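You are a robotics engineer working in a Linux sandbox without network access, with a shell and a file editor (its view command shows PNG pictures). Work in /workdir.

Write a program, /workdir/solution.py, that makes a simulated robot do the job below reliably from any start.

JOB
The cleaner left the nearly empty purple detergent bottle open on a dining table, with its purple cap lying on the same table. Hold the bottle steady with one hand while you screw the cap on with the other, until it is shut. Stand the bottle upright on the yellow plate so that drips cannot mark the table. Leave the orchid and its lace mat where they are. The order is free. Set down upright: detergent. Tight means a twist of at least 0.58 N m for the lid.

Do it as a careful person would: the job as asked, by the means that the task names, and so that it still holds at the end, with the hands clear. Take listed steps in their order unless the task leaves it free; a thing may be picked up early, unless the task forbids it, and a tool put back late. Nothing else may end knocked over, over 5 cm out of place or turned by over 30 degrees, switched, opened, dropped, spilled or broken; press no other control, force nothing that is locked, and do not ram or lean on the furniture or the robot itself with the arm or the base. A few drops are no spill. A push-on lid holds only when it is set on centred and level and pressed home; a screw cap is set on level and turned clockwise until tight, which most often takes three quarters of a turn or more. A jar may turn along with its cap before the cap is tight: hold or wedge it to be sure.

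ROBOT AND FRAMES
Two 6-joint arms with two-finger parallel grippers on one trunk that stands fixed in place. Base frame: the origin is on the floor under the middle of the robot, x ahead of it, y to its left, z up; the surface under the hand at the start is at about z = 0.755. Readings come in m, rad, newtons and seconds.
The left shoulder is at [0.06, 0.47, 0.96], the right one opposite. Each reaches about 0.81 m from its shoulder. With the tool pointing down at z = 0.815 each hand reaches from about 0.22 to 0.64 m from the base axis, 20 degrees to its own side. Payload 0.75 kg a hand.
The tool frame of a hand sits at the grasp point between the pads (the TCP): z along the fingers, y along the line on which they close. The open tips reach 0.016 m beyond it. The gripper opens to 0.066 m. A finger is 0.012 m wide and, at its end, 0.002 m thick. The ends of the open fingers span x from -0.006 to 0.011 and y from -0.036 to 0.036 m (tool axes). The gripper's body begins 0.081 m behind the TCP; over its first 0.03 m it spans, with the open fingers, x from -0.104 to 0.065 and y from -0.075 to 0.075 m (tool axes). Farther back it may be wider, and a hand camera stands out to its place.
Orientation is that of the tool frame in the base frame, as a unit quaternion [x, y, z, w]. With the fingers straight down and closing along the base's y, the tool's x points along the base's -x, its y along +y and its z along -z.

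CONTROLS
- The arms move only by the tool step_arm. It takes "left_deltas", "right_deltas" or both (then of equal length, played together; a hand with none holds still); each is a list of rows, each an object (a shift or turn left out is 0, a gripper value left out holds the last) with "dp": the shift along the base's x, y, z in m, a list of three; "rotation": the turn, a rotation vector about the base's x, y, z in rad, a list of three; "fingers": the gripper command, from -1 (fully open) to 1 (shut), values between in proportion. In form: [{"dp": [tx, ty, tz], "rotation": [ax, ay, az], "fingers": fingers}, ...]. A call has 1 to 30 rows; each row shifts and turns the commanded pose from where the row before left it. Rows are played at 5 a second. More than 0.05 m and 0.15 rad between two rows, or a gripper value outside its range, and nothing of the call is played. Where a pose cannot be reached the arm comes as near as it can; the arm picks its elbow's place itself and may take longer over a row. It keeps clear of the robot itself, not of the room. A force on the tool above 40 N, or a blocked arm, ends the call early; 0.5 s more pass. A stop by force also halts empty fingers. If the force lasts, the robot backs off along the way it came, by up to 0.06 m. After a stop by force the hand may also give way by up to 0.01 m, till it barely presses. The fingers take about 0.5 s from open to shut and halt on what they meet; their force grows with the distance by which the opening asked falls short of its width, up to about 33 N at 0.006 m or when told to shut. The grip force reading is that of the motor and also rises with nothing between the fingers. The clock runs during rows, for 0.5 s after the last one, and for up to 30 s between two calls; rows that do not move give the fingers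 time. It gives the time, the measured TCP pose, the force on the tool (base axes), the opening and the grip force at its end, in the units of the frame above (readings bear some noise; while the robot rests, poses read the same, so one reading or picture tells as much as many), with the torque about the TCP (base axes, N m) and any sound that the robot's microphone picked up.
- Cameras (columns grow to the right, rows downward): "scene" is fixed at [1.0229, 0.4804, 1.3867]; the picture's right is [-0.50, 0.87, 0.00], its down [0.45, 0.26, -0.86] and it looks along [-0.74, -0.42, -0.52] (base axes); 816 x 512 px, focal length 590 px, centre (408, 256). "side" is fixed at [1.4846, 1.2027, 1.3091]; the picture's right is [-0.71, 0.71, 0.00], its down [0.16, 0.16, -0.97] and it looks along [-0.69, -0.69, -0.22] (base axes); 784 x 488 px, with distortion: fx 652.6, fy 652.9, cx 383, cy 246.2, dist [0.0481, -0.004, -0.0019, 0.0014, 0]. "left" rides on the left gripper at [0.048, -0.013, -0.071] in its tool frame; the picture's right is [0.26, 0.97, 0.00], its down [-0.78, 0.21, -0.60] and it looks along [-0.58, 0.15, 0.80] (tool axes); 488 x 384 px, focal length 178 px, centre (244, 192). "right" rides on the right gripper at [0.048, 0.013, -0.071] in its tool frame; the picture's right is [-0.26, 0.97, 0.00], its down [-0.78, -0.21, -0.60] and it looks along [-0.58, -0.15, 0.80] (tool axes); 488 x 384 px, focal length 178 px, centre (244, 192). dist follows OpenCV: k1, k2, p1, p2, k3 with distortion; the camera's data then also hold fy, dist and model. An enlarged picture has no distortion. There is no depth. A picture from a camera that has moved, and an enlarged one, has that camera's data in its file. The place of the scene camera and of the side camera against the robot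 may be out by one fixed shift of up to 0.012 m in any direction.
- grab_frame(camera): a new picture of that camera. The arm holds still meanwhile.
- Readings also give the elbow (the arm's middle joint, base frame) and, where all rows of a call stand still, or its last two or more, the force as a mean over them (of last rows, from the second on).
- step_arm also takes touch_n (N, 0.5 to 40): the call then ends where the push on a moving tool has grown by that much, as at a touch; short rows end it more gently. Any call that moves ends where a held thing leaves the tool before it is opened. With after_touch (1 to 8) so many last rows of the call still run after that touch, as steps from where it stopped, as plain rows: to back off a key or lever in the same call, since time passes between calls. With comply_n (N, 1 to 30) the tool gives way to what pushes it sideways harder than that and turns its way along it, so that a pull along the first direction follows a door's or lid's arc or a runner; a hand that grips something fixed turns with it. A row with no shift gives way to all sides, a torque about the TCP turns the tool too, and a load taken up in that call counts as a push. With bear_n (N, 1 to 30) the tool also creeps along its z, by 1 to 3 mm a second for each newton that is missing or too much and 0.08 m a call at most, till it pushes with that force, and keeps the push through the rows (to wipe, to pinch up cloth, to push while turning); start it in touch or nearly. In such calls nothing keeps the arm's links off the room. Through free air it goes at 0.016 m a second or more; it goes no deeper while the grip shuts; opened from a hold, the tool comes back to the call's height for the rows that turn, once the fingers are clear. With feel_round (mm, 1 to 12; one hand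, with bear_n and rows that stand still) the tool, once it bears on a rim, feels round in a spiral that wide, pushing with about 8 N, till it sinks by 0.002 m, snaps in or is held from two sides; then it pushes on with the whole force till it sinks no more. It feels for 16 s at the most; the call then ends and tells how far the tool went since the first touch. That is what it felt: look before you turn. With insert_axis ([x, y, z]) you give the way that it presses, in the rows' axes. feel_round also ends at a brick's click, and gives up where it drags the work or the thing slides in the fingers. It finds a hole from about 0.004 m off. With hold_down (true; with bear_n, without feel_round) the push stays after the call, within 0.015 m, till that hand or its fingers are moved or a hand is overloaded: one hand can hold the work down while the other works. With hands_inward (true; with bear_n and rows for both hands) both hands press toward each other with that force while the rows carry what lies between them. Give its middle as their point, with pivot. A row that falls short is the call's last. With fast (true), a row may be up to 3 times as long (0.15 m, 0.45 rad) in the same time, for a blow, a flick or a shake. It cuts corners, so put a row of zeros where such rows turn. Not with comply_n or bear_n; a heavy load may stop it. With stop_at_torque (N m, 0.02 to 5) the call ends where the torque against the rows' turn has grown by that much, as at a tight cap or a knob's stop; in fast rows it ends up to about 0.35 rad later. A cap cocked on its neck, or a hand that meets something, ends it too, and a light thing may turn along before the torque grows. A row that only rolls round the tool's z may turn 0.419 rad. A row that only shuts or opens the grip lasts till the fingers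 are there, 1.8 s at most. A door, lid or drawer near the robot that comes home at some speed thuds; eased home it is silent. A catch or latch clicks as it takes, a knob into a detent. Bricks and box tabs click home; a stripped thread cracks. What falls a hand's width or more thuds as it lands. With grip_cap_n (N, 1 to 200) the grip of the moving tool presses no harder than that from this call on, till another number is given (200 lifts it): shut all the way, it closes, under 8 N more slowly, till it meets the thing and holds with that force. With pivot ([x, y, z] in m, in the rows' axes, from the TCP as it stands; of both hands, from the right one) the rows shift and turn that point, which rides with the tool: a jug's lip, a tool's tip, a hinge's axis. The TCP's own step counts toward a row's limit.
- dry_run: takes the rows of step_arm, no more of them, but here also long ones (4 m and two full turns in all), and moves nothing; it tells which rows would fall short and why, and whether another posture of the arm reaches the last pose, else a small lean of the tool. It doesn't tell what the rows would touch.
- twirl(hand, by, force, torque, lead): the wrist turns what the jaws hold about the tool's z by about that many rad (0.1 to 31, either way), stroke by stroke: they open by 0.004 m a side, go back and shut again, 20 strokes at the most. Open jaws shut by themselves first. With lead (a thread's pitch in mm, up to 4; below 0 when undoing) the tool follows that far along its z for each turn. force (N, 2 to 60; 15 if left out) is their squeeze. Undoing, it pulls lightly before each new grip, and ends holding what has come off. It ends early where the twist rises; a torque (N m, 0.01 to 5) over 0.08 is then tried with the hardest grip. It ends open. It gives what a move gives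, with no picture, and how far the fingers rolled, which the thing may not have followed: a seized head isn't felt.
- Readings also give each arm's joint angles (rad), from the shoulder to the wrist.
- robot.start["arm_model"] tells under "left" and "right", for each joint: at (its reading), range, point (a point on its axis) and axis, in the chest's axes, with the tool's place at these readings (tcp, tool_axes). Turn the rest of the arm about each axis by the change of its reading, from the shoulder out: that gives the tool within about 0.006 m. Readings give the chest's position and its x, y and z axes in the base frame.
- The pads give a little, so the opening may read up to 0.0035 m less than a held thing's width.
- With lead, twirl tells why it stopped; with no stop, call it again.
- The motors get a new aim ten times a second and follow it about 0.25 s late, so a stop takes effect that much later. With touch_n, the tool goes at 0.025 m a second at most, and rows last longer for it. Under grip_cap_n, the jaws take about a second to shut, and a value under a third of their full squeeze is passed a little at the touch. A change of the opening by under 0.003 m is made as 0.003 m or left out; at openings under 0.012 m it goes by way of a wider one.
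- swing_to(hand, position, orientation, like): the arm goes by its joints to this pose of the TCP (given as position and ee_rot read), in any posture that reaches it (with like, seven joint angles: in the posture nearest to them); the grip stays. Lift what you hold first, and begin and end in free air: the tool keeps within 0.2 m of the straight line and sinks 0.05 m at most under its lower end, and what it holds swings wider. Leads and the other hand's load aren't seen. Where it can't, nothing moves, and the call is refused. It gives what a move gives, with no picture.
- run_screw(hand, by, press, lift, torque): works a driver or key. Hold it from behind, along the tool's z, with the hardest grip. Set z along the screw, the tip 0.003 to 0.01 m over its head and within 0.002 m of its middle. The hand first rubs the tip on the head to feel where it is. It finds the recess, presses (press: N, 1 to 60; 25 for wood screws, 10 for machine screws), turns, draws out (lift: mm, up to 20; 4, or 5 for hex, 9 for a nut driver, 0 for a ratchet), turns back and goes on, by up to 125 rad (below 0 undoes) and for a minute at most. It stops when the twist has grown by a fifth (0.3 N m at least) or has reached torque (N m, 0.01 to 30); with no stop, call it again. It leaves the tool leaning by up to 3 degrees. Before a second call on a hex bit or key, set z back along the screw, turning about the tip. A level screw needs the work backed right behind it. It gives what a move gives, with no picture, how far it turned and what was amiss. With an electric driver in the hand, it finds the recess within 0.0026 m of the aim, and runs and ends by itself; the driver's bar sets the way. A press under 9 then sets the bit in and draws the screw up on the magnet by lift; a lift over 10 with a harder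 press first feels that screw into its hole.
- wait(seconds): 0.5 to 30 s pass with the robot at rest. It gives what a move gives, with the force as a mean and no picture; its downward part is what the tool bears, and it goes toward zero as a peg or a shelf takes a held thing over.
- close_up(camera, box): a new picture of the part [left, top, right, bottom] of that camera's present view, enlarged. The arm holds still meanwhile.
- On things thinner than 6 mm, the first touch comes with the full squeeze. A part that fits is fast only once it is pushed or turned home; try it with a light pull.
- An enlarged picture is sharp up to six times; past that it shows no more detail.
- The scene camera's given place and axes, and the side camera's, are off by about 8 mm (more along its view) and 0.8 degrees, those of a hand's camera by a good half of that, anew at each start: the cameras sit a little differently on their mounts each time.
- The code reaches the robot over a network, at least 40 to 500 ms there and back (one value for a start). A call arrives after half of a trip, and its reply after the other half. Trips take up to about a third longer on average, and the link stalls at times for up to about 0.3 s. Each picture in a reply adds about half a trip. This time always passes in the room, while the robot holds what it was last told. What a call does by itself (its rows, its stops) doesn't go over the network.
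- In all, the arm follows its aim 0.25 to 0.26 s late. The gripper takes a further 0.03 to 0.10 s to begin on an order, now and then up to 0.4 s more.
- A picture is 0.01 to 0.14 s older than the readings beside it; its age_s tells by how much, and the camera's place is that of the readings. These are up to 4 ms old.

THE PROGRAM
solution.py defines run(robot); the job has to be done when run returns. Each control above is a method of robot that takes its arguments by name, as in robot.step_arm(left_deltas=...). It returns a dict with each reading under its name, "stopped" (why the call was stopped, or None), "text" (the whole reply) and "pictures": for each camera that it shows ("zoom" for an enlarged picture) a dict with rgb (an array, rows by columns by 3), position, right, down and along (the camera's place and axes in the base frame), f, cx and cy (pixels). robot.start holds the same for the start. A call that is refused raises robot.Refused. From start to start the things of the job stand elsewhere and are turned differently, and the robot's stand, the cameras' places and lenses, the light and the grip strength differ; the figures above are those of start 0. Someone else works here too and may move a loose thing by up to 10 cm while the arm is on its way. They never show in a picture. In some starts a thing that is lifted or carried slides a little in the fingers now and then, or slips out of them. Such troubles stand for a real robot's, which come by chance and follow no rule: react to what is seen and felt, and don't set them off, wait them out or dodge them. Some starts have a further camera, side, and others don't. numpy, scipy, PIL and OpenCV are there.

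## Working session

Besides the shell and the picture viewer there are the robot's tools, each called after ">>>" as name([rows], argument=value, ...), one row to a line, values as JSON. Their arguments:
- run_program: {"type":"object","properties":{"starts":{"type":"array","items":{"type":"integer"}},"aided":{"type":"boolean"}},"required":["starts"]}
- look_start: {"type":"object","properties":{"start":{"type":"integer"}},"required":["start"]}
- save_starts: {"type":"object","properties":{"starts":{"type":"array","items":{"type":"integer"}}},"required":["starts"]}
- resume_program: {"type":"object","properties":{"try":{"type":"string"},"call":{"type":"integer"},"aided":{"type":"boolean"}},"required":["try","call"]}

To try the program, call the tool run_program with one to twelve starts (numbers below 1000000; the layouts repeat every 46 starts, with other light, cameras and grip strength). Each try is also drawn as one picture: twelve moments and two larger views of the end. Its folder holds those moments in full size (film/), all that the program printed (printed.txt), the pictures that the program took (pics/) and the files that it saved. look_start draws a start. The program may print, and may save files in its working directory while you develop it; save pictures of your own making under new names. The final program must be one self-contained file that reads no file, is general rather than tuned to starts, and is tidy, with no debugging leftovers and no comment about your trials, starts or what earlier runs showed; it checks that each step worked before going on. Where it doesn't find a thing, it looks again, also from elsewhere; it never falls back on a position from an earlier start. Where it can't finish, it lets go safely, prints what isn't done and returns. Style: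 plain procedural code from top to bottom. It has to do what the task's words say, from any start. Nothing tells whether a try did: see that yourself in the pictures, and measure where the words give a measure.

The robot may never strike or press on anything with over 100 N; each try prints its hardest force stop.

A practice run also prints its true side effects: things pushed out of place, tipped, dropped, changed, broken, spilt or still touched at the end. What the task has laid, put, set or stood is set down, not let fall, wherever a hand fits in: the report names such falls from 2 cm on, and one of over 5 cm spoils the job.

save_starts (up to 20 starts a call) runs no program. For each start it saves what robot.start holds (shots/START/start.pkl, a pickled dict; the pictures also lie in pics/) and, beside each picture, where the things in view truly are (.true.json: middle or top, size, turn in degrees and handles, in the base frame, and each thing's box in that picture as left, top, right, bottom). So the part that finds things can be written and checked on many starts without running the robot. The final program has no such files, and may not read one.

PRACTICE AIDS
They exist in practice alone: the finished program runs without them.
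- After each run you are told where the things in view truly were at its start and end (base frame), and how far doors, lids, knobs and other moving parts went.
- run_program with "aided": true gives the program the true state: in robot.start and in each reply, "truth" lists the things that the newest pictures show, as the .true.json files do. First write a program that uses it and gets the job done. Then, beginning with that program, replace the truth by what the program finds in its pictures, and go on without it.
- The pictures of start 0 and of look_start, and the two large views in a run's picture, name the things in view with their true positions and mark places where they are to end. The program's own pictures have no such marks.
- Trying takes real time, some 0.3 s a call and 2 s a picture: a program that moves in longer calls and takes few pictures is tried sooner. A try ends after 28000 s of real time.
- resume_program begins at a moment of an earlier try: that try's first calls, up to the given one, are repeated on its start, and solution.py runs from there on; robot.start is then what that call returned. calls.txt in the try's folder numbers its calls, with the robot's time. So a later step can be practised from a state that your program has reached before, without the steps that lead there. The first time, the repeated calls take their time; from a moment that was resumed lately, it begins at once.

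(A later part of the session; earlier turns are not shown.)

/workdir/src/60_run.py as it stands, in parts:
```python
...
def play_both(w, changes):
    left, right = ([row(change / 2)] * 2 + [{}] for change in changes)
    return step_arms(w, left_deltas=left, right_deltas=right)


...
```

```bash
cd /workdir && awk '/STEP stand_on_plate/{f=1} f' runs/024_start63/dev.txt | grep -vE "^ +err|TEXT|SAVE" | sed -E "s/ +/ /g; s/'//g; s/ M \[.*\] w / w /; s/seen .* held/held/; s/step_arm //" | awk '/pinch True/{n++} n==1' | head -48 | cut -c1-140; echo; awk '/STEP bring_bottle/{f=1} f' runs/024_start60/dev.txt | grep -E "STEP|LOOK|bottle \[|GRIP|PLAN" | sed -E "s/ +/ /g; s/'//g; s/seen .* held/held/" | sed -n '8,24p' | cut -c1-120
```

```text
 RESULT pinch True
 #324 left 4 [ 0. 0. 34.7] t 414.7 p [ 413.4 120.9 1006. ] z [-1.2 -2. ] F [ -9.2 9.2 -11.4] w 0.0562 32.6 
 ANEW
LOOK 62 carry held [bottle] s(b136:0.44 p261:0.99) l(b305:0.04 p237:0.98) r(b118:0.49 p43:0.93)
 GRIP bottle [ -1.2 0.7 219.8] [ 0.7 -0.6 -57.3]
 bottle [410.9 129.5 783.6] yaw -109 lean 0.6
 plate [512.5 308.5 756.2] yaw 2 lean 0.2
 #328 left 9 [44.8 78.9 7.4] t 419.7 p [ 457.3 196.8 1002.5] z [-2.5 -1.9] F [ 7.8 -7.1 -6.5] w 0.0562 33.4 
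 #329 left 2 [ 0. 0. 10.6] t 421.0 p [ 456.5 197.5 1012.8] z [-2.7 -1.8] F [ -1.4 -0.5 -11.7] w 0.0562 32.8 
 ANEW
LOOK 63 carry held [bottle] s(b153:0.68 p259:0.98) l(b366:0.48 p202:1.00) r(b81:0.46 p44:0.70)
 GRIP bottle [ 1.9 0.7 229.1] [ 1.8 -1.6 -57.2]
 bottle [445.2 204.8 783.3] yaw -105 lean 1.1
 plate [529.8 339.4 755.2] yaw 0 lean 0.0
 #333 left 9 [44.7 78.9 7.9] t 426.1 p [ 503.4 276.9 1026.6] z [-1.7 -3.5] F [ 2.5 -1.5 -4.5] w 0.0562 32.9 
 ANEW
LOOK 64 carry held [bottle] s(b158:0.56 p226:1.00) l(b379:0.54 p187:0.99) r(b53:0.62 p71:0.70)
 GRIP bottle [ 1.1 0.7 230.5] [ 2. -1.3 -57.2]
 bottle [493.3 276.1 796.6] yaw -105 lean 1.4
 plate [530. 339.5 755.3] yaw 0 lean 0.0
 #337 left 7 [35.7 58. -5.5] t 430.8 p [ 537.3 336. 1034.6] z [-0.3 -3.1] F [-8.5 2.4 -2.6] w 0.0562 32.7 
LOOK 65 carry held [bottle] s(b183:0.57 p206:1.00) l(b403:0.60 p132:0.99) r(b44:0.73 p75:0.95)
 GRIP bottle [ 0.4 0.4 231.4] [ 1.8 -1.1 -57.3]
 bottle [530.1 335.5 803.1] yaw -105 lean 1.1
 plate [530. 339.6 755.4] yaw 0 lean 0.0
 #341 left 8 [ 1.6 -0. -24.1] t 434.8 p [ 539.5 336.6 1010. ] z [-0.5 -2.5] F [ 7. -1. 4.1] w 0.0562 32.7 
 #342 left 3 [-0.1 -0.5 -5.7] t 436.2 p [ 539.3 336.6 1007.1] z [-0.6 -2.3] F [-10.9 3.7 -4.5] w 0.0562 32.7 
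 #343 left 8 [0 0 0] {bear_n: 2, insert_axis: [0, 0, -1]} t 438.7 p [539.2 335.4 997.4] z [-0.6 -2.2] F [17. -4.6 14.8] w 0.0562 33.0 
 #344 left 8 [0 0 0] {bear_n: 2, insert_axis: [0, 0, -1]} t 441.1 p [539.2 335. 996.9] z [-0.4 -2.1] F [16.4 -3.6 14.6] w 0.0558 33.2 
 #345 left 8 [0 0 0] {bear_n: 2, insert_axis: [0, 0, -1]} t 443.5 p [538.6 334.5 996.6] z [-0.4 -2.1] F [16.7 -5. 15.7] w 0.0558 32.9 
 #346 left 8 [0 0 0] {bear_n: 2, insert_axis: [0, 0, -1]} t 445.9 p [538.6 333.9 996.4] z [-0.2 -2.1] F [14.1 -4.2 16.9] w 0.0558 33.8 
 #347 left 2 [0 0 0] {grip_cap_n: 200} [-1.0] t 447.1 p [539. 333.8 994.3] z [-0.2 -2.1] F [ 4.3 -1.6 5.5] w 0.0659 0.3 
 #348 left 6 [ 1.4 -0.3 55. ] t 449.1 p [ 539.2 334.5 1047.1] z [-0.3 -2. ] F [-23.9 6.3 -10.7] w 0.0659 0.0 
 ANEW
 CAPCHECK 9.4
LOOK 66 check_cap held [] s(p207:1.00 b200:0.87) l(p185:0.97 b322:0.95) r(p66:0.86 b62:0.90)
 plate [529.7 339.3 755.2] yaw 0 lean 0.1
 bottle [513.3 327.8 760.9] yaw -103 lean 2.2
STEP stand_on_plate
LOOK 67 stand_on_plate held [] s(p207:1.00 b206:0.86) l(p185:0.97 b323:0.96) r(p72:0.85 b64:0.80)
 plate [529.7 339.3 755.1] yaw -0 lean 0.1
 bottle [513.4 327.9 761.3] yaw -103 lean 2.2
PLAN bottle left tilt 2 heading -17 goal [529.7 339.3 759. ] -105 0.2s
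 #355 left 6 [-18.5 1.8 -13.1] t 456.0 p [ 523.6 335.5 1018.9] z [-1.7 -3.8] F [22.6 -5.5 5.1] w 0.0659 0.1 
 #356 left 5 [-2.3 0.5 11.4] t 457.9 p [ 522.5 335.5 1029.9] z [-0.5 -4.4] F [22.2 -6.5 4.8] w 0.0659 0.1 
LOOK 68 reach_for held [] s(p207:1.00 b214:0.86) l(p132:0.99 b356:0.95) r(p73:0.86 b67:0.81)
 plate [529.8 339.3 755.1] yaw 0 lean 0.1
 bottle [513.5 328. 761.5] yaw -103 lean 2.3

 bottle [375. 1.1 754.1] yaw -26 lean 0.3
LOOK 14 reach_for held [] s(b141:0.83 c73:0.95 p226:1.00) l(b302:0.91 c0:0.00 p16:1.00) r(b158:0.77 c23:0.78 p32:1.00)
 bottle [374.7 0.8 754. ] yaw -26 lean 0.3
LOOK 15 reach_for held [] s(b141:0.85 c73:0.93 p226:1.00) l(b294:0.93 c0:0.00 p0:0.00) r(b157:0.75 c23:0.74 p32:1.00)
 bottle [374.5 0.7 754. ] yaw -26 lean 0.3
LOOK 16 carry held [bottle] s(b143:0.87 c73:0.93 p226:1.00) l(b296:0.98 c0:0.00 p0:0.00) r(b150:0.77 c20:0.80 p31:0.97)
 GRIP bottle [ 40.7 -0.8 235.4] [-10. 0.2 -56.4]
 bottle [372.3 5.2 755.2] yaw -26 lean 1.0
LOOK 17 check_cap held [] s(b144:0.81 c73:0.93 p226:1.00) l(b277:0.99 c0:0.00 p30:1.00) r(b163:0.75 c19:0.74 p31:0.97)
 bottle [373.1 6.9 754.7] yaw -26 lean 0.0
STEP bring_bottle
PLAN bottle left tilt 10 heading -56 goal [367.7 133.8 755. ] -95 0.1s
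LOOK 18 reach_for held [] s(b137:0.82 c73:0.93 p226:1.00) l(b296:0.92 c0:0.00 p31:1.00) r(b158:0.73 c19:0.79 p31:0.97)
 bottle [373.1 6.8 754.5] yaw -25 lean 0.1
LOOK 19 reach_for held [] s(b136:0.82 c73:0.95 p226:1.00) l(b291:0.94 c0:0.00 p25:1.00) r(b156:0.78 c18:0.89 p31:0.97)
 bottle [373.1 6.6 754.5] yaw -25 lean 0.1
LOOK 20 carry held [bottle] s(b124:0.87 c73:0.95 p226:1.00) l(b278:1.00 c0:0.00 p0:0.00) r(b162:0.81 c0:0.00 p26:1.00)
```

```bash
cd /workdir && ls && wc -l src/*.py && cat src/10_base.py src/20_vision.py
```

```text
pics
runs
shots
solution.py
src
src_015
src_017
start0
summ.py
tools
  167 src/10_base.py
  389 src/20_vision.py
  176 src/30_survey.py
  155 src/40_arms.py
  166 src/50_steps.py
  351 src/60_run.py
 1404 total
"""Screw the cap on the detergent bottle and stand the bottle on the plate.

The bottle, the cap and the plate are found by fitting their outlines to the pictures. The same
fit tells where each hand truly is, so every grasp is lined up by sight. All that is known about
the room is kept in one dict, w.
"""
from itertools import product

import cv2
import numpy as np
from scipy.linalg import block_diag
from scipy.ndimage import map_coordinates
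from scipy.optimize import minimize
from scipy.spatial.transform import Rotation

HANDS = ("left", "right")
EYES = ("scene",) + HANDS
UP = np.array([0.0, 0.0, 1.0])
TABLE_Z = 0.755
AREA = ((0.2, 0.85), (-0.45, 0.6))          # where things are looked for (x and y)

# The things, in metres from the middle of their foot; the bottle's handle lies along its x.
NECK_FOOT, MOUTH_Z, NECK_TOP, NECK_WIDTH = 0.184, 0.198, 0.228, 0.052
HANDLE_AT, HANDLE_WIDTH = np.array([0.0594, 0.0, 0.117]), 0.023
CAP_TOP, CAP_WIDTH, SEAT_Z = 0.0395, 0.057, 0.192       # SEAT_Z: the cap's foot on the bottle
PLATE_RADIUS, PLATE_FLOOR = 0.1045, 0.004

# The arms.
ARM_LENGTH, HAND_LENGTH, OPENING = 0.6058, 0.2, 0.066
JOINT_DOUBT = np.array([0.015, 0.015, 0.015, 0.018, 0.04, 0.04, 0.04])     # error of their readings
FINGERS_DOWN = np.diag([-1.0, 1.0, -1.0, 1.0])
FREE_PACE, CARRY_PACE, SLOW_PACE = 0.03, 0.012, 0.005           # metres a row
PAD, HOVER, LIFT = 0.01, 0.05, 0.032     # pads beyond the TCP; room before a grasp; carrying height
CAP_GRIP, NECK_GRIP = 0.021, 0.199        # heights at which the pads take hold
WRIST_TURN = 2.8                          # how far the wrist is turned either way
SNUG, TIGHT_ENOUGH, TIGHT = 0.3, 0.75, 0.85       # twist in N m as read, with the wrist's friction in it
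LEAST_TURN = 2.0                          # a cap that binds before this turn is cocked
WORK_YAW = np.radians(-95)
YAWS = np.radians(np.arange(0, 360, 15))
TRAVEL_Z = TABLE_Z + 0.28
WATCH = {"left": ((0.32, 0.27, 1.08), (0.47, 0.10, 0.80)),     # a hand's place and where it points
         "right": ((0.28, -0.21, 1.08), (0.46, 0.04, 0.80))}


# ---------------------------------------------------------------- geometry and shapes

def pose(place=(0, 0, 0), turn=(0, 0, 0)):
    T = np.eye(4)
    T[:3, :3] = Rotation.from_rotvec(turn).as_matrix()
    T[:3, 3] = place
    return T


def apply(T, points):
    return np.asarray(points) @ T[:3, :3].T + T[:3, 3]


def nudged(T, change):
    """T shifted by change[:3] and turned about its own origin by change[3:], in base axes."""
    out = pose(T[:3, 3] + change[:3], change[3:])
    out[:3, :3] = out[:3, :3] @ T[:3, :3]
    return out


def difference(T, origin):
    """The change with which nudged() takes origin to T."""
    turn = Rotation.from_matrix(T[:3, :3] @ origin[:3, :3].T).as_rotvec()
    return np.r_[T[:3, 3] - origin[:3, 3], turn]


def raised(T, height):
    return nudged(T, np.r_[0, 0, height, 0, 0, 0])


def standing(x, y, yaw=0.0, z=TABLE_Z):
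    return pose((x, y, z), (0, 0, yaw))


def yaw_of(T):
    return np.arctan2(T[1, 0], T[0, 0])


def lean_of(T):
    return np.arccos(np.clip(T[2, 2], -1, 1))


def wrap(angle):
    return (angle + np.pi) % (2 * np.pi) - np.pi


def gap(a, b):
    """Level distance between two poses."""
    return np.linalg.norm(a[:2, 3] - b[:2, 3])


def section(z, back, front, half_width, power=2.0, cut=1.0):
    """A level ring of points on a rounded box, cut off at x = cut."""
    angle = np.arange(48) * np.pi / 24
    c, s = np.cos(angle), np.sin(angle)
    r = (abs(c) ** power + abs(s) ** power) ** (-1 / power)
    x = np.minimum((back + front) / 2 + (front - back) / 2 * r * c, cut)
    return np.c_[x, half_width * r * s, np.full(48, z)]


def lathe(*profile):
    return np.array([section(z, -r, r, r) for z, r in profile])


def tube(path, radius):
    way = np.gradient(np.array(path), axis=0)
    way /= np.linalg.norm(way, axis=1)[:, None]
    c, s, _ = section(0, -radius, radius, radius).T
    return np.array([np.c_[x + c * dz, s, z - c * dx] for (x, z), (dx, dz) in zip(path, way)])


def frustum(*levels):
    """Rectangles (z, x0, x1, y0, y1) stacked along z."""
    return np.array([[(x0, y0, z), (x1, y0, z), (x1, y1, z), (x0, y1, z)]
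                     for z, x0, x1, y0, y1 in levels])


def finger_pair(width, *levels):
    """Both fingers at this opening; y of the levels counts outward from the fingertip's pad."""
    one = frustum(*levels) + (0, width / 2, 0)
    return [one, one * (1, -1, 1)]


# A shape is a list of stacks of rings; each two rings in a row span a convex piece.
SHAPES = {
    "bottle": [
        np.array([section(*row) for row in (
            (0.0010, -0.0680, 0.0680, 0.0355, 3.0),
            (0.0040, -0.0730, 0.0730, 0.0406, 3.0),
            (0.0100, -0.0748, 0.0748, 0.0424, 3.0),
            (0.0805, -0.0748, 0.0748, 0.0424, 3.0),
            (0.0820, -0.0748, 0.0748, 0.0424, 3.0, 0.0708),
            (0.1010, -0.0748, 0.0748, 0.0424, 3.0, 0.0178),
            (0.1337, -0.0748, 0.0748, 0.0424, 3.0, 0.0178),
            (0.1470, -0.0687, 0.0687, 0.0388, 2.9, 0.0178),
            (0.1550, -0.0600, 0.0600, 0.0334, 2.7, 0.0178),
            (0.1620, -0.0515, 0.0296, 0.0304, 2.6),
            (0.1700, -0.0375, 0.0310, 0.0330, 2.6),
            (0.1780, -0.0311, 0.0307, 0.0304, 2.2),
            (0.1850, -0.0267, 0.0265, 0.0266, 2.0),
            (MOUTH_Z, -0.0259, 0.0259, 0.0259, 2.0))]),
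        tube([(0.0594, 0.076), (0.0594, 0.125), (0.0594, 0.135), (0.0546, 0.1453),
              (0.0488, 0.1505), (0.02, 0.160)], HANDLE_WIDTH / 2)],
    "cap": [lathe((0, 0.0288), (CAP_TOP - 0.0018, 0.0281), (CAP_TOP - 0.0005, 0.0276),
                  (CAP_TOP, 0.0263))],
    "plate": [lathe((0, 0.06), (0.013, PLATE_RADIUS), (0.0145, PLATE_RADIUS))],
}
MOUTH = [lathe((MOUTH_Z - 0.0001, 0.0259), (MOUTH_Z, 0.0259))]
NECK = [lathe((MOUTH_Z, NECK_WIDTH / 2), (NECK_TOP, NECK_WIDTH / 2))]        # room kept for the thread
FINGER_TIP = ((0.016, -0.0017, 0.0081, 0.0, 0.0017), (-0.014, -0.0126, 0.0141, 0.003, 0.015))
FINGER_WHOLE = ((0.017, -0.003, 0.0095, -0.001, 0.003), (-0.03, -0.02, 0.02, 0.003, 0.024),
                (-0.05, -0.028, 0.03, -0.004, 0.034))
HAND_BODY = [frustum((-0.05, -0.03, 0.03, -0.07, 0.07), (-0.125, -0.04, 0.065, -0.075, 0.075)),
             frustum((-0.081, -0.104, 0.0, -0.04, 0.04), (-0.145, -0.104, 0.0, -0.04, 0.04)),
             frustum((-0.11, -0.04, 0.04, -0.04, 0.04), (-0.24, -0.04, 0.04, -0.04, 0.04))]

HAND_BOXES = np.array([((-0.007, -0.037, -0.01), (0.012, 0.037, 0.016)),
                       ((-0.022, -0.057, -0.05), (0.022, 0.057, -0.01)),
                       ((-0.035, -0.072, -0.081), (0.065, 0.072, -0.05)),
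                       ((-0.104, -0.075, -0.145), (0.065, 0.075, -0.081)),
                       ((-0.04, -0.04, -0.24), (0.04, 0.04, -0.145))])
HAND_CORNERS = np.array([(x, y, z) for box in HAND_BOXES
                         for x in box[:, 0] for y in box[:, 1] for z in box[:, 2]])

# ---------------------------------------------------------------- pictures

def reported_camera(picture):
    T = pose(picture["position"])
    axes = np.c_[picture["right"], picture["down"], picture["along"]]
    T[:3, :3] = Rotation.from_matrix(axes).as_matrix()
    return T


def read_tool(w, hand):
    return pose(w["now"][hand + "_position"],
                Rotation.from_quat(w["now"][hand + "_ee_rot"]).as_rotvec())


def true_tool(w, hand):
    return nudged(read_tool(w, hand), w["error"][hand])


def joint_effects(w, hand):
    """How the tool shifts and turns (rows) as each joint turns (columns), in the present posture."""
    model, T, axes = w["robot"].start["arm_model"][hand], np.eye(4), []
    turns = np.subtract(w["now"][hand + "_joint angles"], model["at"])
    for point, axis, turn in zip(np.array(model["point"]), np.array(model["axis"]), turns):
        axes.append((apply(T, point), T[:3, :3] @ axis))
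        T = T @ pose(point, turn * axis) @ pose(-point)
    return np.array([np.r_[np.cross(axis, apply(T, model["tcp"]) - point), axis] for point, axis in axes]).T


def joint_errors(w, hand):
    """The errors of the joints' readings that best explain where a hand was seen, and their covariance."""
    normal, pull = np.diag(JOINT_DOUBT ** -2), np.zeros(7)
    for effects, error in w["sightings"][hand].values():
        normal = normal + effects.T @ np.linalg.solve(PLAY, effects)
        pull = pull + effects.T @ np.linalg.solve(PLAY, error)
    return np.linalg.solve(normal, pull), np.linalg.inv(normal)


def expected_error(w, hand):
    return joint_effects(w, hand) @ joint_errors(w, hand)[0]


def note_sighting(w, hand):
    """Keep a hand's present error, one for each posture, to foresee it in others."""
    posture = tuple(np.round(np.divide(w["now"][hand + "_joint angles"], 0.5)))
    w["sightings"][hand][posture] = joint_effects(w, hand), w["error"][hand]
    w["expected"][hand] = expected_error(w, hand)


def follow_hands(w):
    for name, (hand, grip) in w["held"].items():
        w["thing"][name] = true_tool(w, hand) @ grip


def camera_of(w, view):
    """The camera's true pose: that of its carrier (a hand, or itself) put right, then its mount."""
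    return nudged(view["carrier"], w["error"][view["eye"]]) @ w["mount"][view["eye"]]


def project(view, points):
    """Pixels of points that are given in the camera's frame."""
    return points[..., :2] / np.maximum(points[..., 2:], 0.005) * view["f"] + view["centre"]


def on_level(w, view, pixel, z):
    """Where the ray through a pixel meets the height z."""
    camera = camera_of(w, view)
    ray = camera[:3, :3] @ np.r_[(pixel - view["centre"]) / view["f"], 1]
    return camera[:3, 3] + ray * (z - camera[2, 3]) / min(ray[2], -0.05)


def sample(image, pixels):
    return map_coordinates(image, [pixels[..., 1], pixels[..., 0]], order=1, mode="nearest")


def draw(view, shape, T):
    """Silhouette of a shape at pose T in the camera's frame, and the edges of its pieces."""
    mask = np.zeros(view["rgb"].shape[:2], np.uint8)
    starts, ends = [np.zeros((0, 3))], [np.zeros((0, 3))]
    for stack in shape:
        seen = apply(T, stack)
        pixels = project(view, seen).astype(np.float32)
        for k in range(len(stack) - 1):
            if seen[k:k + 2, :, 2].min() > 0.005:
                piece = pixels[k:k + 2].reshape(-1, 2)
                hull = cv2.convexHull(piece, returnPoints=False)[:, 0]
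                cv2.fillConvexPoly(mask, np.round(piece[hull] * 16).astype(np.int32), 1, shift=4)
                starts.append(stack[k:k + 2].reshape(-1, 3)[hull])
                ends.append(np.roll(starts[-1], -1, axis=0))
    return mask, np.concatenate(starts), np.concatenate(ends)


def outline(view, shape, T, spacing=3.0):
    """Points of a shape along its silhouette, their pixels and outward normals, and the mask."""
    mask, a, b = draw(view, shape, T)
    start = project(view, apply(T, a))
    along = project(view, apply(T, b)) - start
    length = np.linalg.norm(along, axis=1)
    total = np.r_[0, np.cumsum(length)]
    at = np.arange(0.3, total[-1], spacing)
    k = np.searchsorted(total, at) - 1
    points = a[k] + ((at - total[k]) / length[k])[:, None] * (b - a)[k]
    normals = np.c_[along[k, 1], -along[k, 0]] / length[k, None]
    pixels = project(view, apply(T, points))
    keep = np.all((pixels > 6) & (pixels < np.array(mask.shape[::-1]) - 7), axis=1)
    keep &= sample(mask, np.round(pixels + 1.6 * normals)) == 0
    return points[keep], pixels[keep], normals[keep], mask


def arm_shape(w, hand):
    """Rough solids round a hand and its forearm, in the tool's frame."""
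    elbow = apply(np.linalg.inv(true_tool(w, hand)), w["now"][hand + "_elbow"])
    cube = frustum((-0.03, -0.03, 0.03, -0.03, 0.03), (0.03, -0.03, 0.03, -0.03, 0.03))
    cube = cube.reshape(-1, 3)
    forearm = np.array([cube + (0, 0, -HAND_LENGTH), cube + elbow])
    return HAND_BODY + [forearm] + finger_pair(w["now"][hand + "_width"], *FINGER_WHOLE)


def colours_of(rgb):
    """Masks of the purple and of the yellow pixels, and of those that are brownish.

    Glare pales purple and the plate's light browns it, so a mere tinge counts where it adjoins purple.
    """
    r, g, b = cv2.split(cv2.GaussianBlur(rgb, (0, 0), 0.8))
    purple = np.minimum(b - g, np.minimum(2.2 * (r - g) + 4, 3 * (b - r) + 12)) > 0.18 * (b + 25)
    yellow = np.minimum(r, g) - b > 0.18 * (g + 60 - 5 * np.maximum(g - 215, 0))
    tinge = ((r + b) / 2 - g) / (g + 25)
    cast = np.median(np.append(tinge[~yellow & (abs(tinge) < 0.1)], 0))
    tinged = (tinge > cast + 0.07) & (0.95 * g < r) & (r < 1.6 * g) & (b > g + 3) & (r + b > 130)
    tinged = cv2.morphologyEx(np.uint8(tinged), cv2.MORPH_OPEN, np.ones((3, 3)))
    patches = cv2.connectedComponents(tinged | purple)[1]
    return np.isin(patches, np.unique(patches[purple])), yellow, ~yellow & (g < 0.9 * r)


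def make_view(w, eye, picture):
    """A picture with its camera, its purple and yellow parts, and the parts the robot hides."""
    rgb = picture["rgb"].astype(np.float32)
    view = {"eye": eye, "rgb": rgb, "f": picture["f"],
            "centre": np.array([picture["cx"], picture["cy"]]) - 0.5,
            "carrier": reported_camera(picture) @ np.linalg.inv(w["told_mount"][eye]),
            "hidden": np.zeros(rgb.shape[:2], np.uint8)}
    if picture.get("dist") is not None:
        lens = np.c_[np.eye(3, 2) * view["f"], np.r_[view["centre"], 1]]
        view["rgb"] = cv2.undistort(rgb, lens, np.array(picture["dist"], float))
    to_camera = np.linalg.inv(camera_of(w, view))
    for hand in HANDS:
        shape = arm_shape(w, hand)[-2 if hand == eye else 0:]       # of its own arm it sees the fingers
        T = np.linalg.inv(w["mount"][hand]) if hand == eye else to_camera @ true_tool(w, hand)
        view["hidden"] |= draw(view, shape, T)[0]
    purple, yellow, brown = colours_of(view["rgb"])
    if "plate" in w["thing"]:                   # in front of the plate, brown is purple that mirrors it
        spots = cv2.findNonZero(draw(view, SHAPES["plate"], to_camera @ w["thing"]["plate"])[0] & yellow)
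        if spots is not None:
            disc = cv2.fillConvexPoly(np.zeros_like(view["hidden"]), cv2.convexHull(spots), 1)
            purple |= brown & (disc > view["hidden"])
    purple, yellow = np.float32(purple), np.float32(yellow)
    return dict(view, colour={"bottle": purple, "cap": purple, "plate": yellow})


def photograph(w, eye):
    return w["robot"].grab_frame(camera=eye)["pictures"][eye]


def enlarge(w, view, point, radius):
    """A new view from the same camera, enlarged round a point; None if that is out of sight."""
    seen = apply(np.linalg.inv(camera_of(w, view)), point)
    middle, room = project(view, seen), radius * view["f"] / max(seen[2], 0.05)
    size = view["rgb"].shape[1::-1]
    low, high = np.clip(middle - room, 0, size), np.clip(middle + room, 0, size)
    if np.any(high - low < room):
        return None
    reply = w["robot"].close_up(camera=view["eye"], box=[int(v) for v in (*low, *high)])
    return make_view(w, view["eye"], reply["pictures"]["zoom"])


def calibrate_mount(w, hand, views):
    """Find where a hand's camera sits from the fingertips' edges; returns their contrast."""
    told = w["told_mount"][hand]
    tips = finger_pair(w["now"][hand + "_width"], *FINGER_TIP)
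    traced = []
    for view in views:
        points, _, normals, _ = outline(view, tips, np.linalg.inv(told), 1.5)
        keep = points[:, 2] > FINGER_TIP[1][0] + 0.001
        traced.append((view, points[keep], normals[keep], np.log(view["rgb"].max(axis=2) + 15)))

    def contrast(shifts, greys, reach):
        total = 0
        for (view, points, normals, _), grey in zip(traced, greys):
            pixels = project(view, (points - told[:3, 3] - shifts[:, None]) @ told[:3, :3])
            step = sample(grey, pixels + reach * normals) - sample(grey, pixels - reach * normals)
            total = total + np.tanh(step / 0.3).mean(axis=1)
        return total / len(views)

    blurred = [cv2.GaussianBlur(t[3], (0, 0), 1.2) for t in traced]
    grid = np.mgrid[-15:16:1.5, -15:16:1.5, -14:15:2].reshape(3, -1).T / 1000
    shift = grid[contrast(grid, blurred, 2.0).argmax()]
    for greys, reach in ((blurred, 1.5), ([t[3] for t in traced], 0.6)):
        best = minimize(lambda s: -contrast(s[None], greys, reach)[0], shift, method="Nelder-Mead",
                        options={"initial_simplex": shift + np.r_[[[0, 0, 0]], np.eye(3)] * 0.0007,
                                 "xatol": 2e-5})
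        shift = best.x
    w["mount"][hand] = pose(shift) @ told
    return contrast(shift[None], blurred, 2.0)[0]


# ---------------------------------------------------------------- fitting outlines

def find_edges(view, part, pixels, normals, reach):
    """Distance along each normal to the nearest edge of a part, and where there is one."""
    steps = np.arange(-reach - 4, reach + 4.01, 0.5)
    line = pixels[:, None] + steps[:, None] * normals[:, None]
    if part == "mouth":                         # dark inside, light outside
        shade = np.log(sample(view["rgb"][..., 2], line) + 15)
        low, high = shade.min(axis=1, keepdims=True), shade.max(axis=1, keepdims=True)
        inside = (shade < (low + high) / 2) & (high - low > 0.5)
    else:
        inside = sample(view["colour"][part], line) > 0.5
    count = np.cumsum(np.c_[np.zeros(len(pixels)), inside], axis=1)
    k = np.arange(8, len(steps) - 8)
    is_edge = (count[:, k] - count[:, k - 6] == 6) & (count[:, k + 6] == count[:, k])
    rough = steps[k[np.where(is_edge, abs(steps[k]), np.inf).argmin(axis=1)]]
    across = rough[:, None] + np.arange(-5, 4.01, 0.5)
    line = pixels[:, None] + across[..., None] * normals[:, None]
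    colours = np.stack([sample(view["rgb"][..., c], line) for c in range(3)], axis=-1)
    outer = colours[:, -3:].mean(axis=1, keepdims=True)
    change = colours[:, :3].mean(axis=1, keepdims=True) - outer
    share = ((colours - outer) * change).sum(axis=-1) / ((change ** 2).sum(axis=-1) + 1e-6)
    return across[:, 0] - 0.25 + 0.5 * np.clip(share, 0, 1).sum(axis=1), is_edge.any(axis=1)


def visible_outlines(w, view, names):
    """Yields thing, part, points (in the thing's frame), pixels and normals of what can show."""
    to_camera = np.linalg.inv(camera_of(w, view))
    drawn = {n: outline(view, w["shape"][n], to_camera @ T) for n, T in w["thing"].items()}
    for name in names:
        blocked = view["hidden"].copy()
        for other in drawn:
            if other not in (name, "plate"):
                blocked |= drawn[other][3]
        parts = {name: drawn[name]}
        eye = np.linalg.inv(to_camera @ w["thing"][name])[:3, 3]
        if name == "bottle" and "cap" in w["shape"] and eye[2] > MOUTH_Z + 0.3 * np.linalg.norm(eye[:2]):
            parts["mouth"] = outline(view, MOUTH, to_camera @ w["thing"][name])
        for part, (points, pixels, normals, _) in parts.items():
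            keep = (sample(blocked, pixels + 3 * normals) == 0) & (sample(blocked, pixels - 2 * normals) == 0)
            if part == "bottle":                # the white label makes no purple edge
                keep &= (points[:, 2] > 0.072) | (abs(points[:, 0]) > 0.062)
            if part == "mouth":                 # only its near lip stands out
                keep &= points[:, :2] @ eye[:2] > 0.005 * np.linalg.norm(eye[:2])
            if keep.sum() >= 10:
                yield name, part, points[keep], pixels[keep], normals[keep]


def match_outlines(w, view, names, reach):
    """Yields thing, points, normals, how far off the edges lie, where there are any, and pixel size."""
    to_camera = np.linalg.inv(camera_of(w, view))
    for name, part, points, pixels, normals in visible_outlines(w, view, names):
        size = apply(to_camera @ w["thing"][name], points)[:, 2].mean() / view["f"]
        off, found = find_edges(view, part, pixels, normals, np.clip(reach / size, 2.5, 60))
        found &= sample(view["hidden"], pixels + (off[:, None] + 2) * normals) == 0
        yield name, points, normals, off, found, size


def agreement(w, view, name, tolerance=0.0015):
    """How many points of a thing's outline are in view, and the share that lies on an edge."""
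    hits = [found & (abs(off) < max(1.0, tolerance / size))
            for *_, off, found, size in match_outlines(w, view, [name], tolerance + 0.001)]
    hits = np.concatenate(hits + [[]])
    return len(hits), hits.sum() / max(len(hits), 1)


def fit(w, views, doubts, reaches=(0.012, 0.008, 0.005, 0.003, 0.002, 0.0015)):
    """Refine the poses of things and the errors of cameras so that the outlines fit the views.

    doubts gives a covariance for each thing and each camera that may change: about the thing's
    present pose, and about the camera's expected error. A held thing also moves with its hand.
    reaches tells how far from the outlines each round looks for edges.
    """
    names = [n for n in doubts if n in SHAPES]
    slot = {key: slice(6 * k, 6 * k + 6) for k, key in enumerate(doubts)}
    follow_hands(w)
    things = dict(w["thing"])
    stiffness = np.linalg.inv(block_diag(*doubts.values()))
    change = np.concatenate([np.zeros(6) if key in SHAPES else w["error"][key] - w["expected"][key]
                             for key in doubts])
    for reach in reaches:
        normal, pull = stiffness.copy(), -stiffness @ change
        for view in views:
            camera = camera_of(w, view)
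            for name, points, normals, off, found, size in match_outlines(w, view, names, reach):
                rough = np.where((name == "bottle") & (points[:, 2] < NECK_FOOT), 0.001, 0.00025)
                noise = np.hypot(0.5, rough / size)
                weight = (1 + (off / np.maximum(noise, 0.4 * reach / size)) ** 2) ** -2 / noise ** 2
                weight *= found * min(0.3, 40 / len(off))
                points = apply(w["thing"][name], points)
                seen = apply(np.linalg.inv(camera), points)
                slope = np.c_[normals, -(normals * seen[:, :2]).sum(axis=1) / seen[:, 2]]
                slope = (slope * view["f"] / seen[:, 2:]) @ camera[:3, :3].T
                movers = [(name, 1, w["thing"][name]),
                          (view["eye"], -1, nudged(view["carrier"], w["error"][view["eye"]]))]
                if name in w["held"]:
                    movers.append((w["held"][name][0], 1, true_tool(w, w["held"][name][0])))
                rows = np.zeros((len(off), len(change)))
                for key, sign, T in movers:
                    if key in slot:
                        rows[:, slot[key]] += sign * np.c_[slope, np.cross(points - T[:3, 3], slope)]
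                normal += rows.T @ (weight[:, None] * rows)
                pull += rows.T @ (weight * off)
        change += np.linalg.solve(normal, pull)
        w["error"].update({eye: w["expected"][eye] + change[slot[eye]] for eye in EYES if eye in slot})
        things.update({name: true_tool(w, hand) @ grip for name, (hand, grip) in w["held"].items()})
        w["thing"] = {n: nudged(T, change[slot[n]]) if n in slot else T for n, T in things.items()}
    for name, (hand, _) in w["held"].items():
        w["held"][name] = hand, np.linalg.inv(true_tool(w, hand)) @ w["thing"][name]


def doubt(shift, lean, turn=None, height=None):
    """A covariance of poses, from standard deviations."""
    return np.diag([shift, shift, height or shift, lean, lean, turn or lean]) ** 2


ON_TABLE = doubt(0.02, 0.001, 0.3, 0.0003)
AS_FOUND = doubt(0.002, 0.002, 0.03, 0.0005)
IN_HAND = doubt(0.0007, 0.01, 0.05)
STEADIED = doubt(0.003, 0.008, 0.06, 0.0007)
FIXED = doubt(1e-5, 1e-5)
PLAY = doubt(0.002, 0.01)                       # the part of a hand's error that its joints do not explain


def hand_doubt(w, hand):
    effects = joint_effects(w, hand)
    return effects @ joint_errors(w, hand)[1] @ effects.T + PLAY


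# ---------------------------------------------------------------- searching

def evidence(w, view, name):
    """Per pixel: 1 for the thing's colour, -1 for another one, 0 where nothing can be told."""
    out = 2 * view["colour"][name] - 1
    to_camera = np.linalg.inv(camera_of(w, view))
    if name != "bottle" and "bottle" in w["thing"]:
        mask = draw(view, w["shape"]["bottle"], to_camera @ w["thing"]["bottle"])[0]
        out[cv2.dilate(mask, np.ones((7, 7))) > 0] = 0
    out[(view["hidden"] > 0) & (out < 0)] = 0
    return out


def search(w, view, name, guess):
    """Slide a thing's silhouette over a view: the best pose on the table, and its score (to 1)."""
    small = cv2.resize(evidence(w, view, name), None, fx=0.5, fy=0.5, interpolation=cv2.INTER_AREA)
    to_camera = np.linalg.inv(camera_of(w, view))
    height = SHAPES[name][0][..., 2].max() / 2
    rows, columns = np.indices(small.shape)
    rays = np.dstack([(np.dstack([columns, rows]) * 2 + 0.5 - view["centre"]) / view["f"],
                      np.ones(small.shape)]) @ to_camera[:3, :3]
    eye = camera_of(w, view)[:3, 3]
    spots = eye + rays * (TABLE_Z + height - eye[2]) / np.minimum(rays[..., 2:], -0.01)
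    allowed = np.all((spots[..., :2] > np.array(AREA)[:, 0]) & (spots[..., :2] < np.array(AREA)[:, 1]), axis=2)
    T, score = guess, 0.0
    for _ in range(2):
        middle = apply(T, (0, 0, height) if T[2, 2] > 0.5 else (0, 0, CAP_TOP / 2))
        canvas = dict(view, centre=view["centre"] - project(view, apply(to_camera, middle))
                      + np.array(view["rgb"].shape[1::-1]) // 4 * 2 + 0.5)
        mask = draw(canvas, w["shape"][name], to_camera @ T)[0].astype(np.float32)
        mask = cv2.resize(mask, small.shape[::-1], interpolation=cv2.INTER_AREA)
        if mask.sum() < 4:
            return guess, 0.0
        scores = cv2.filter2D(small, -1, mask / mask.sum(), borderType=cv2.BORDER_CONSTANT)
        rim = cv2.dilate(mask, np.ones((7, 7))) - mask
        scores -= cv2.filter2D(np.maximum(small, 0), -1, rim / mask.sum(), borderType=cv2.BORDER_CONSTANT)
        best = np.unravel_index(np.where(allowed, scores, -2).argmax(), small.shape)
        T, score = nudged(T, np.r_[spots[best][:2] - middle[:2], 0, 0, 0, 0]), scores[best]
    return T, score


def aim_camera(w, view):
    """Rough values of a hand's error, from its likely ones, that lay the outlines on their colours."""
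    draws = np.random.default_rng(0).normal(size=(4000, 6))
    changes = 1.4 * draws @ np.linalg.cholesky(hand_doubt(w, view["eye"])).T
    tool = nudged(view["carrier"], w["error"][view["eye"]])
    total = np.zeros(len(draws))
    for name, part, points, _, normals in visible_outlines(w, view, set(w["thing"]) - set(w["held"])):
        if part == name:
            colour = cv2.GaussianBlur(view["colour"][name], (0, 0), 2)
            offsets = apply(w["thing"][name], points[::2]) - tool[:3, 3] - changes[:, None, :3]
            turned = offsets @ Rotation.from_rotvec(changes[:, 3:]).as_matrix() @ tool[:3, :3]
            pixels = project(view, apply(np.linalg.inv(w["mount"][view["eye"]]), turned))
            total += (sample(colour, pixels - 3 * normals[::2]) - sample(colour, pixels + 3 * normals[::2])).sum(axis=1)
    return w["error"][view["eye"]] + changes[np.argsort(-total * np.exp(-(draws ** 2).sum(axis=1) / 60))[:3]]
```

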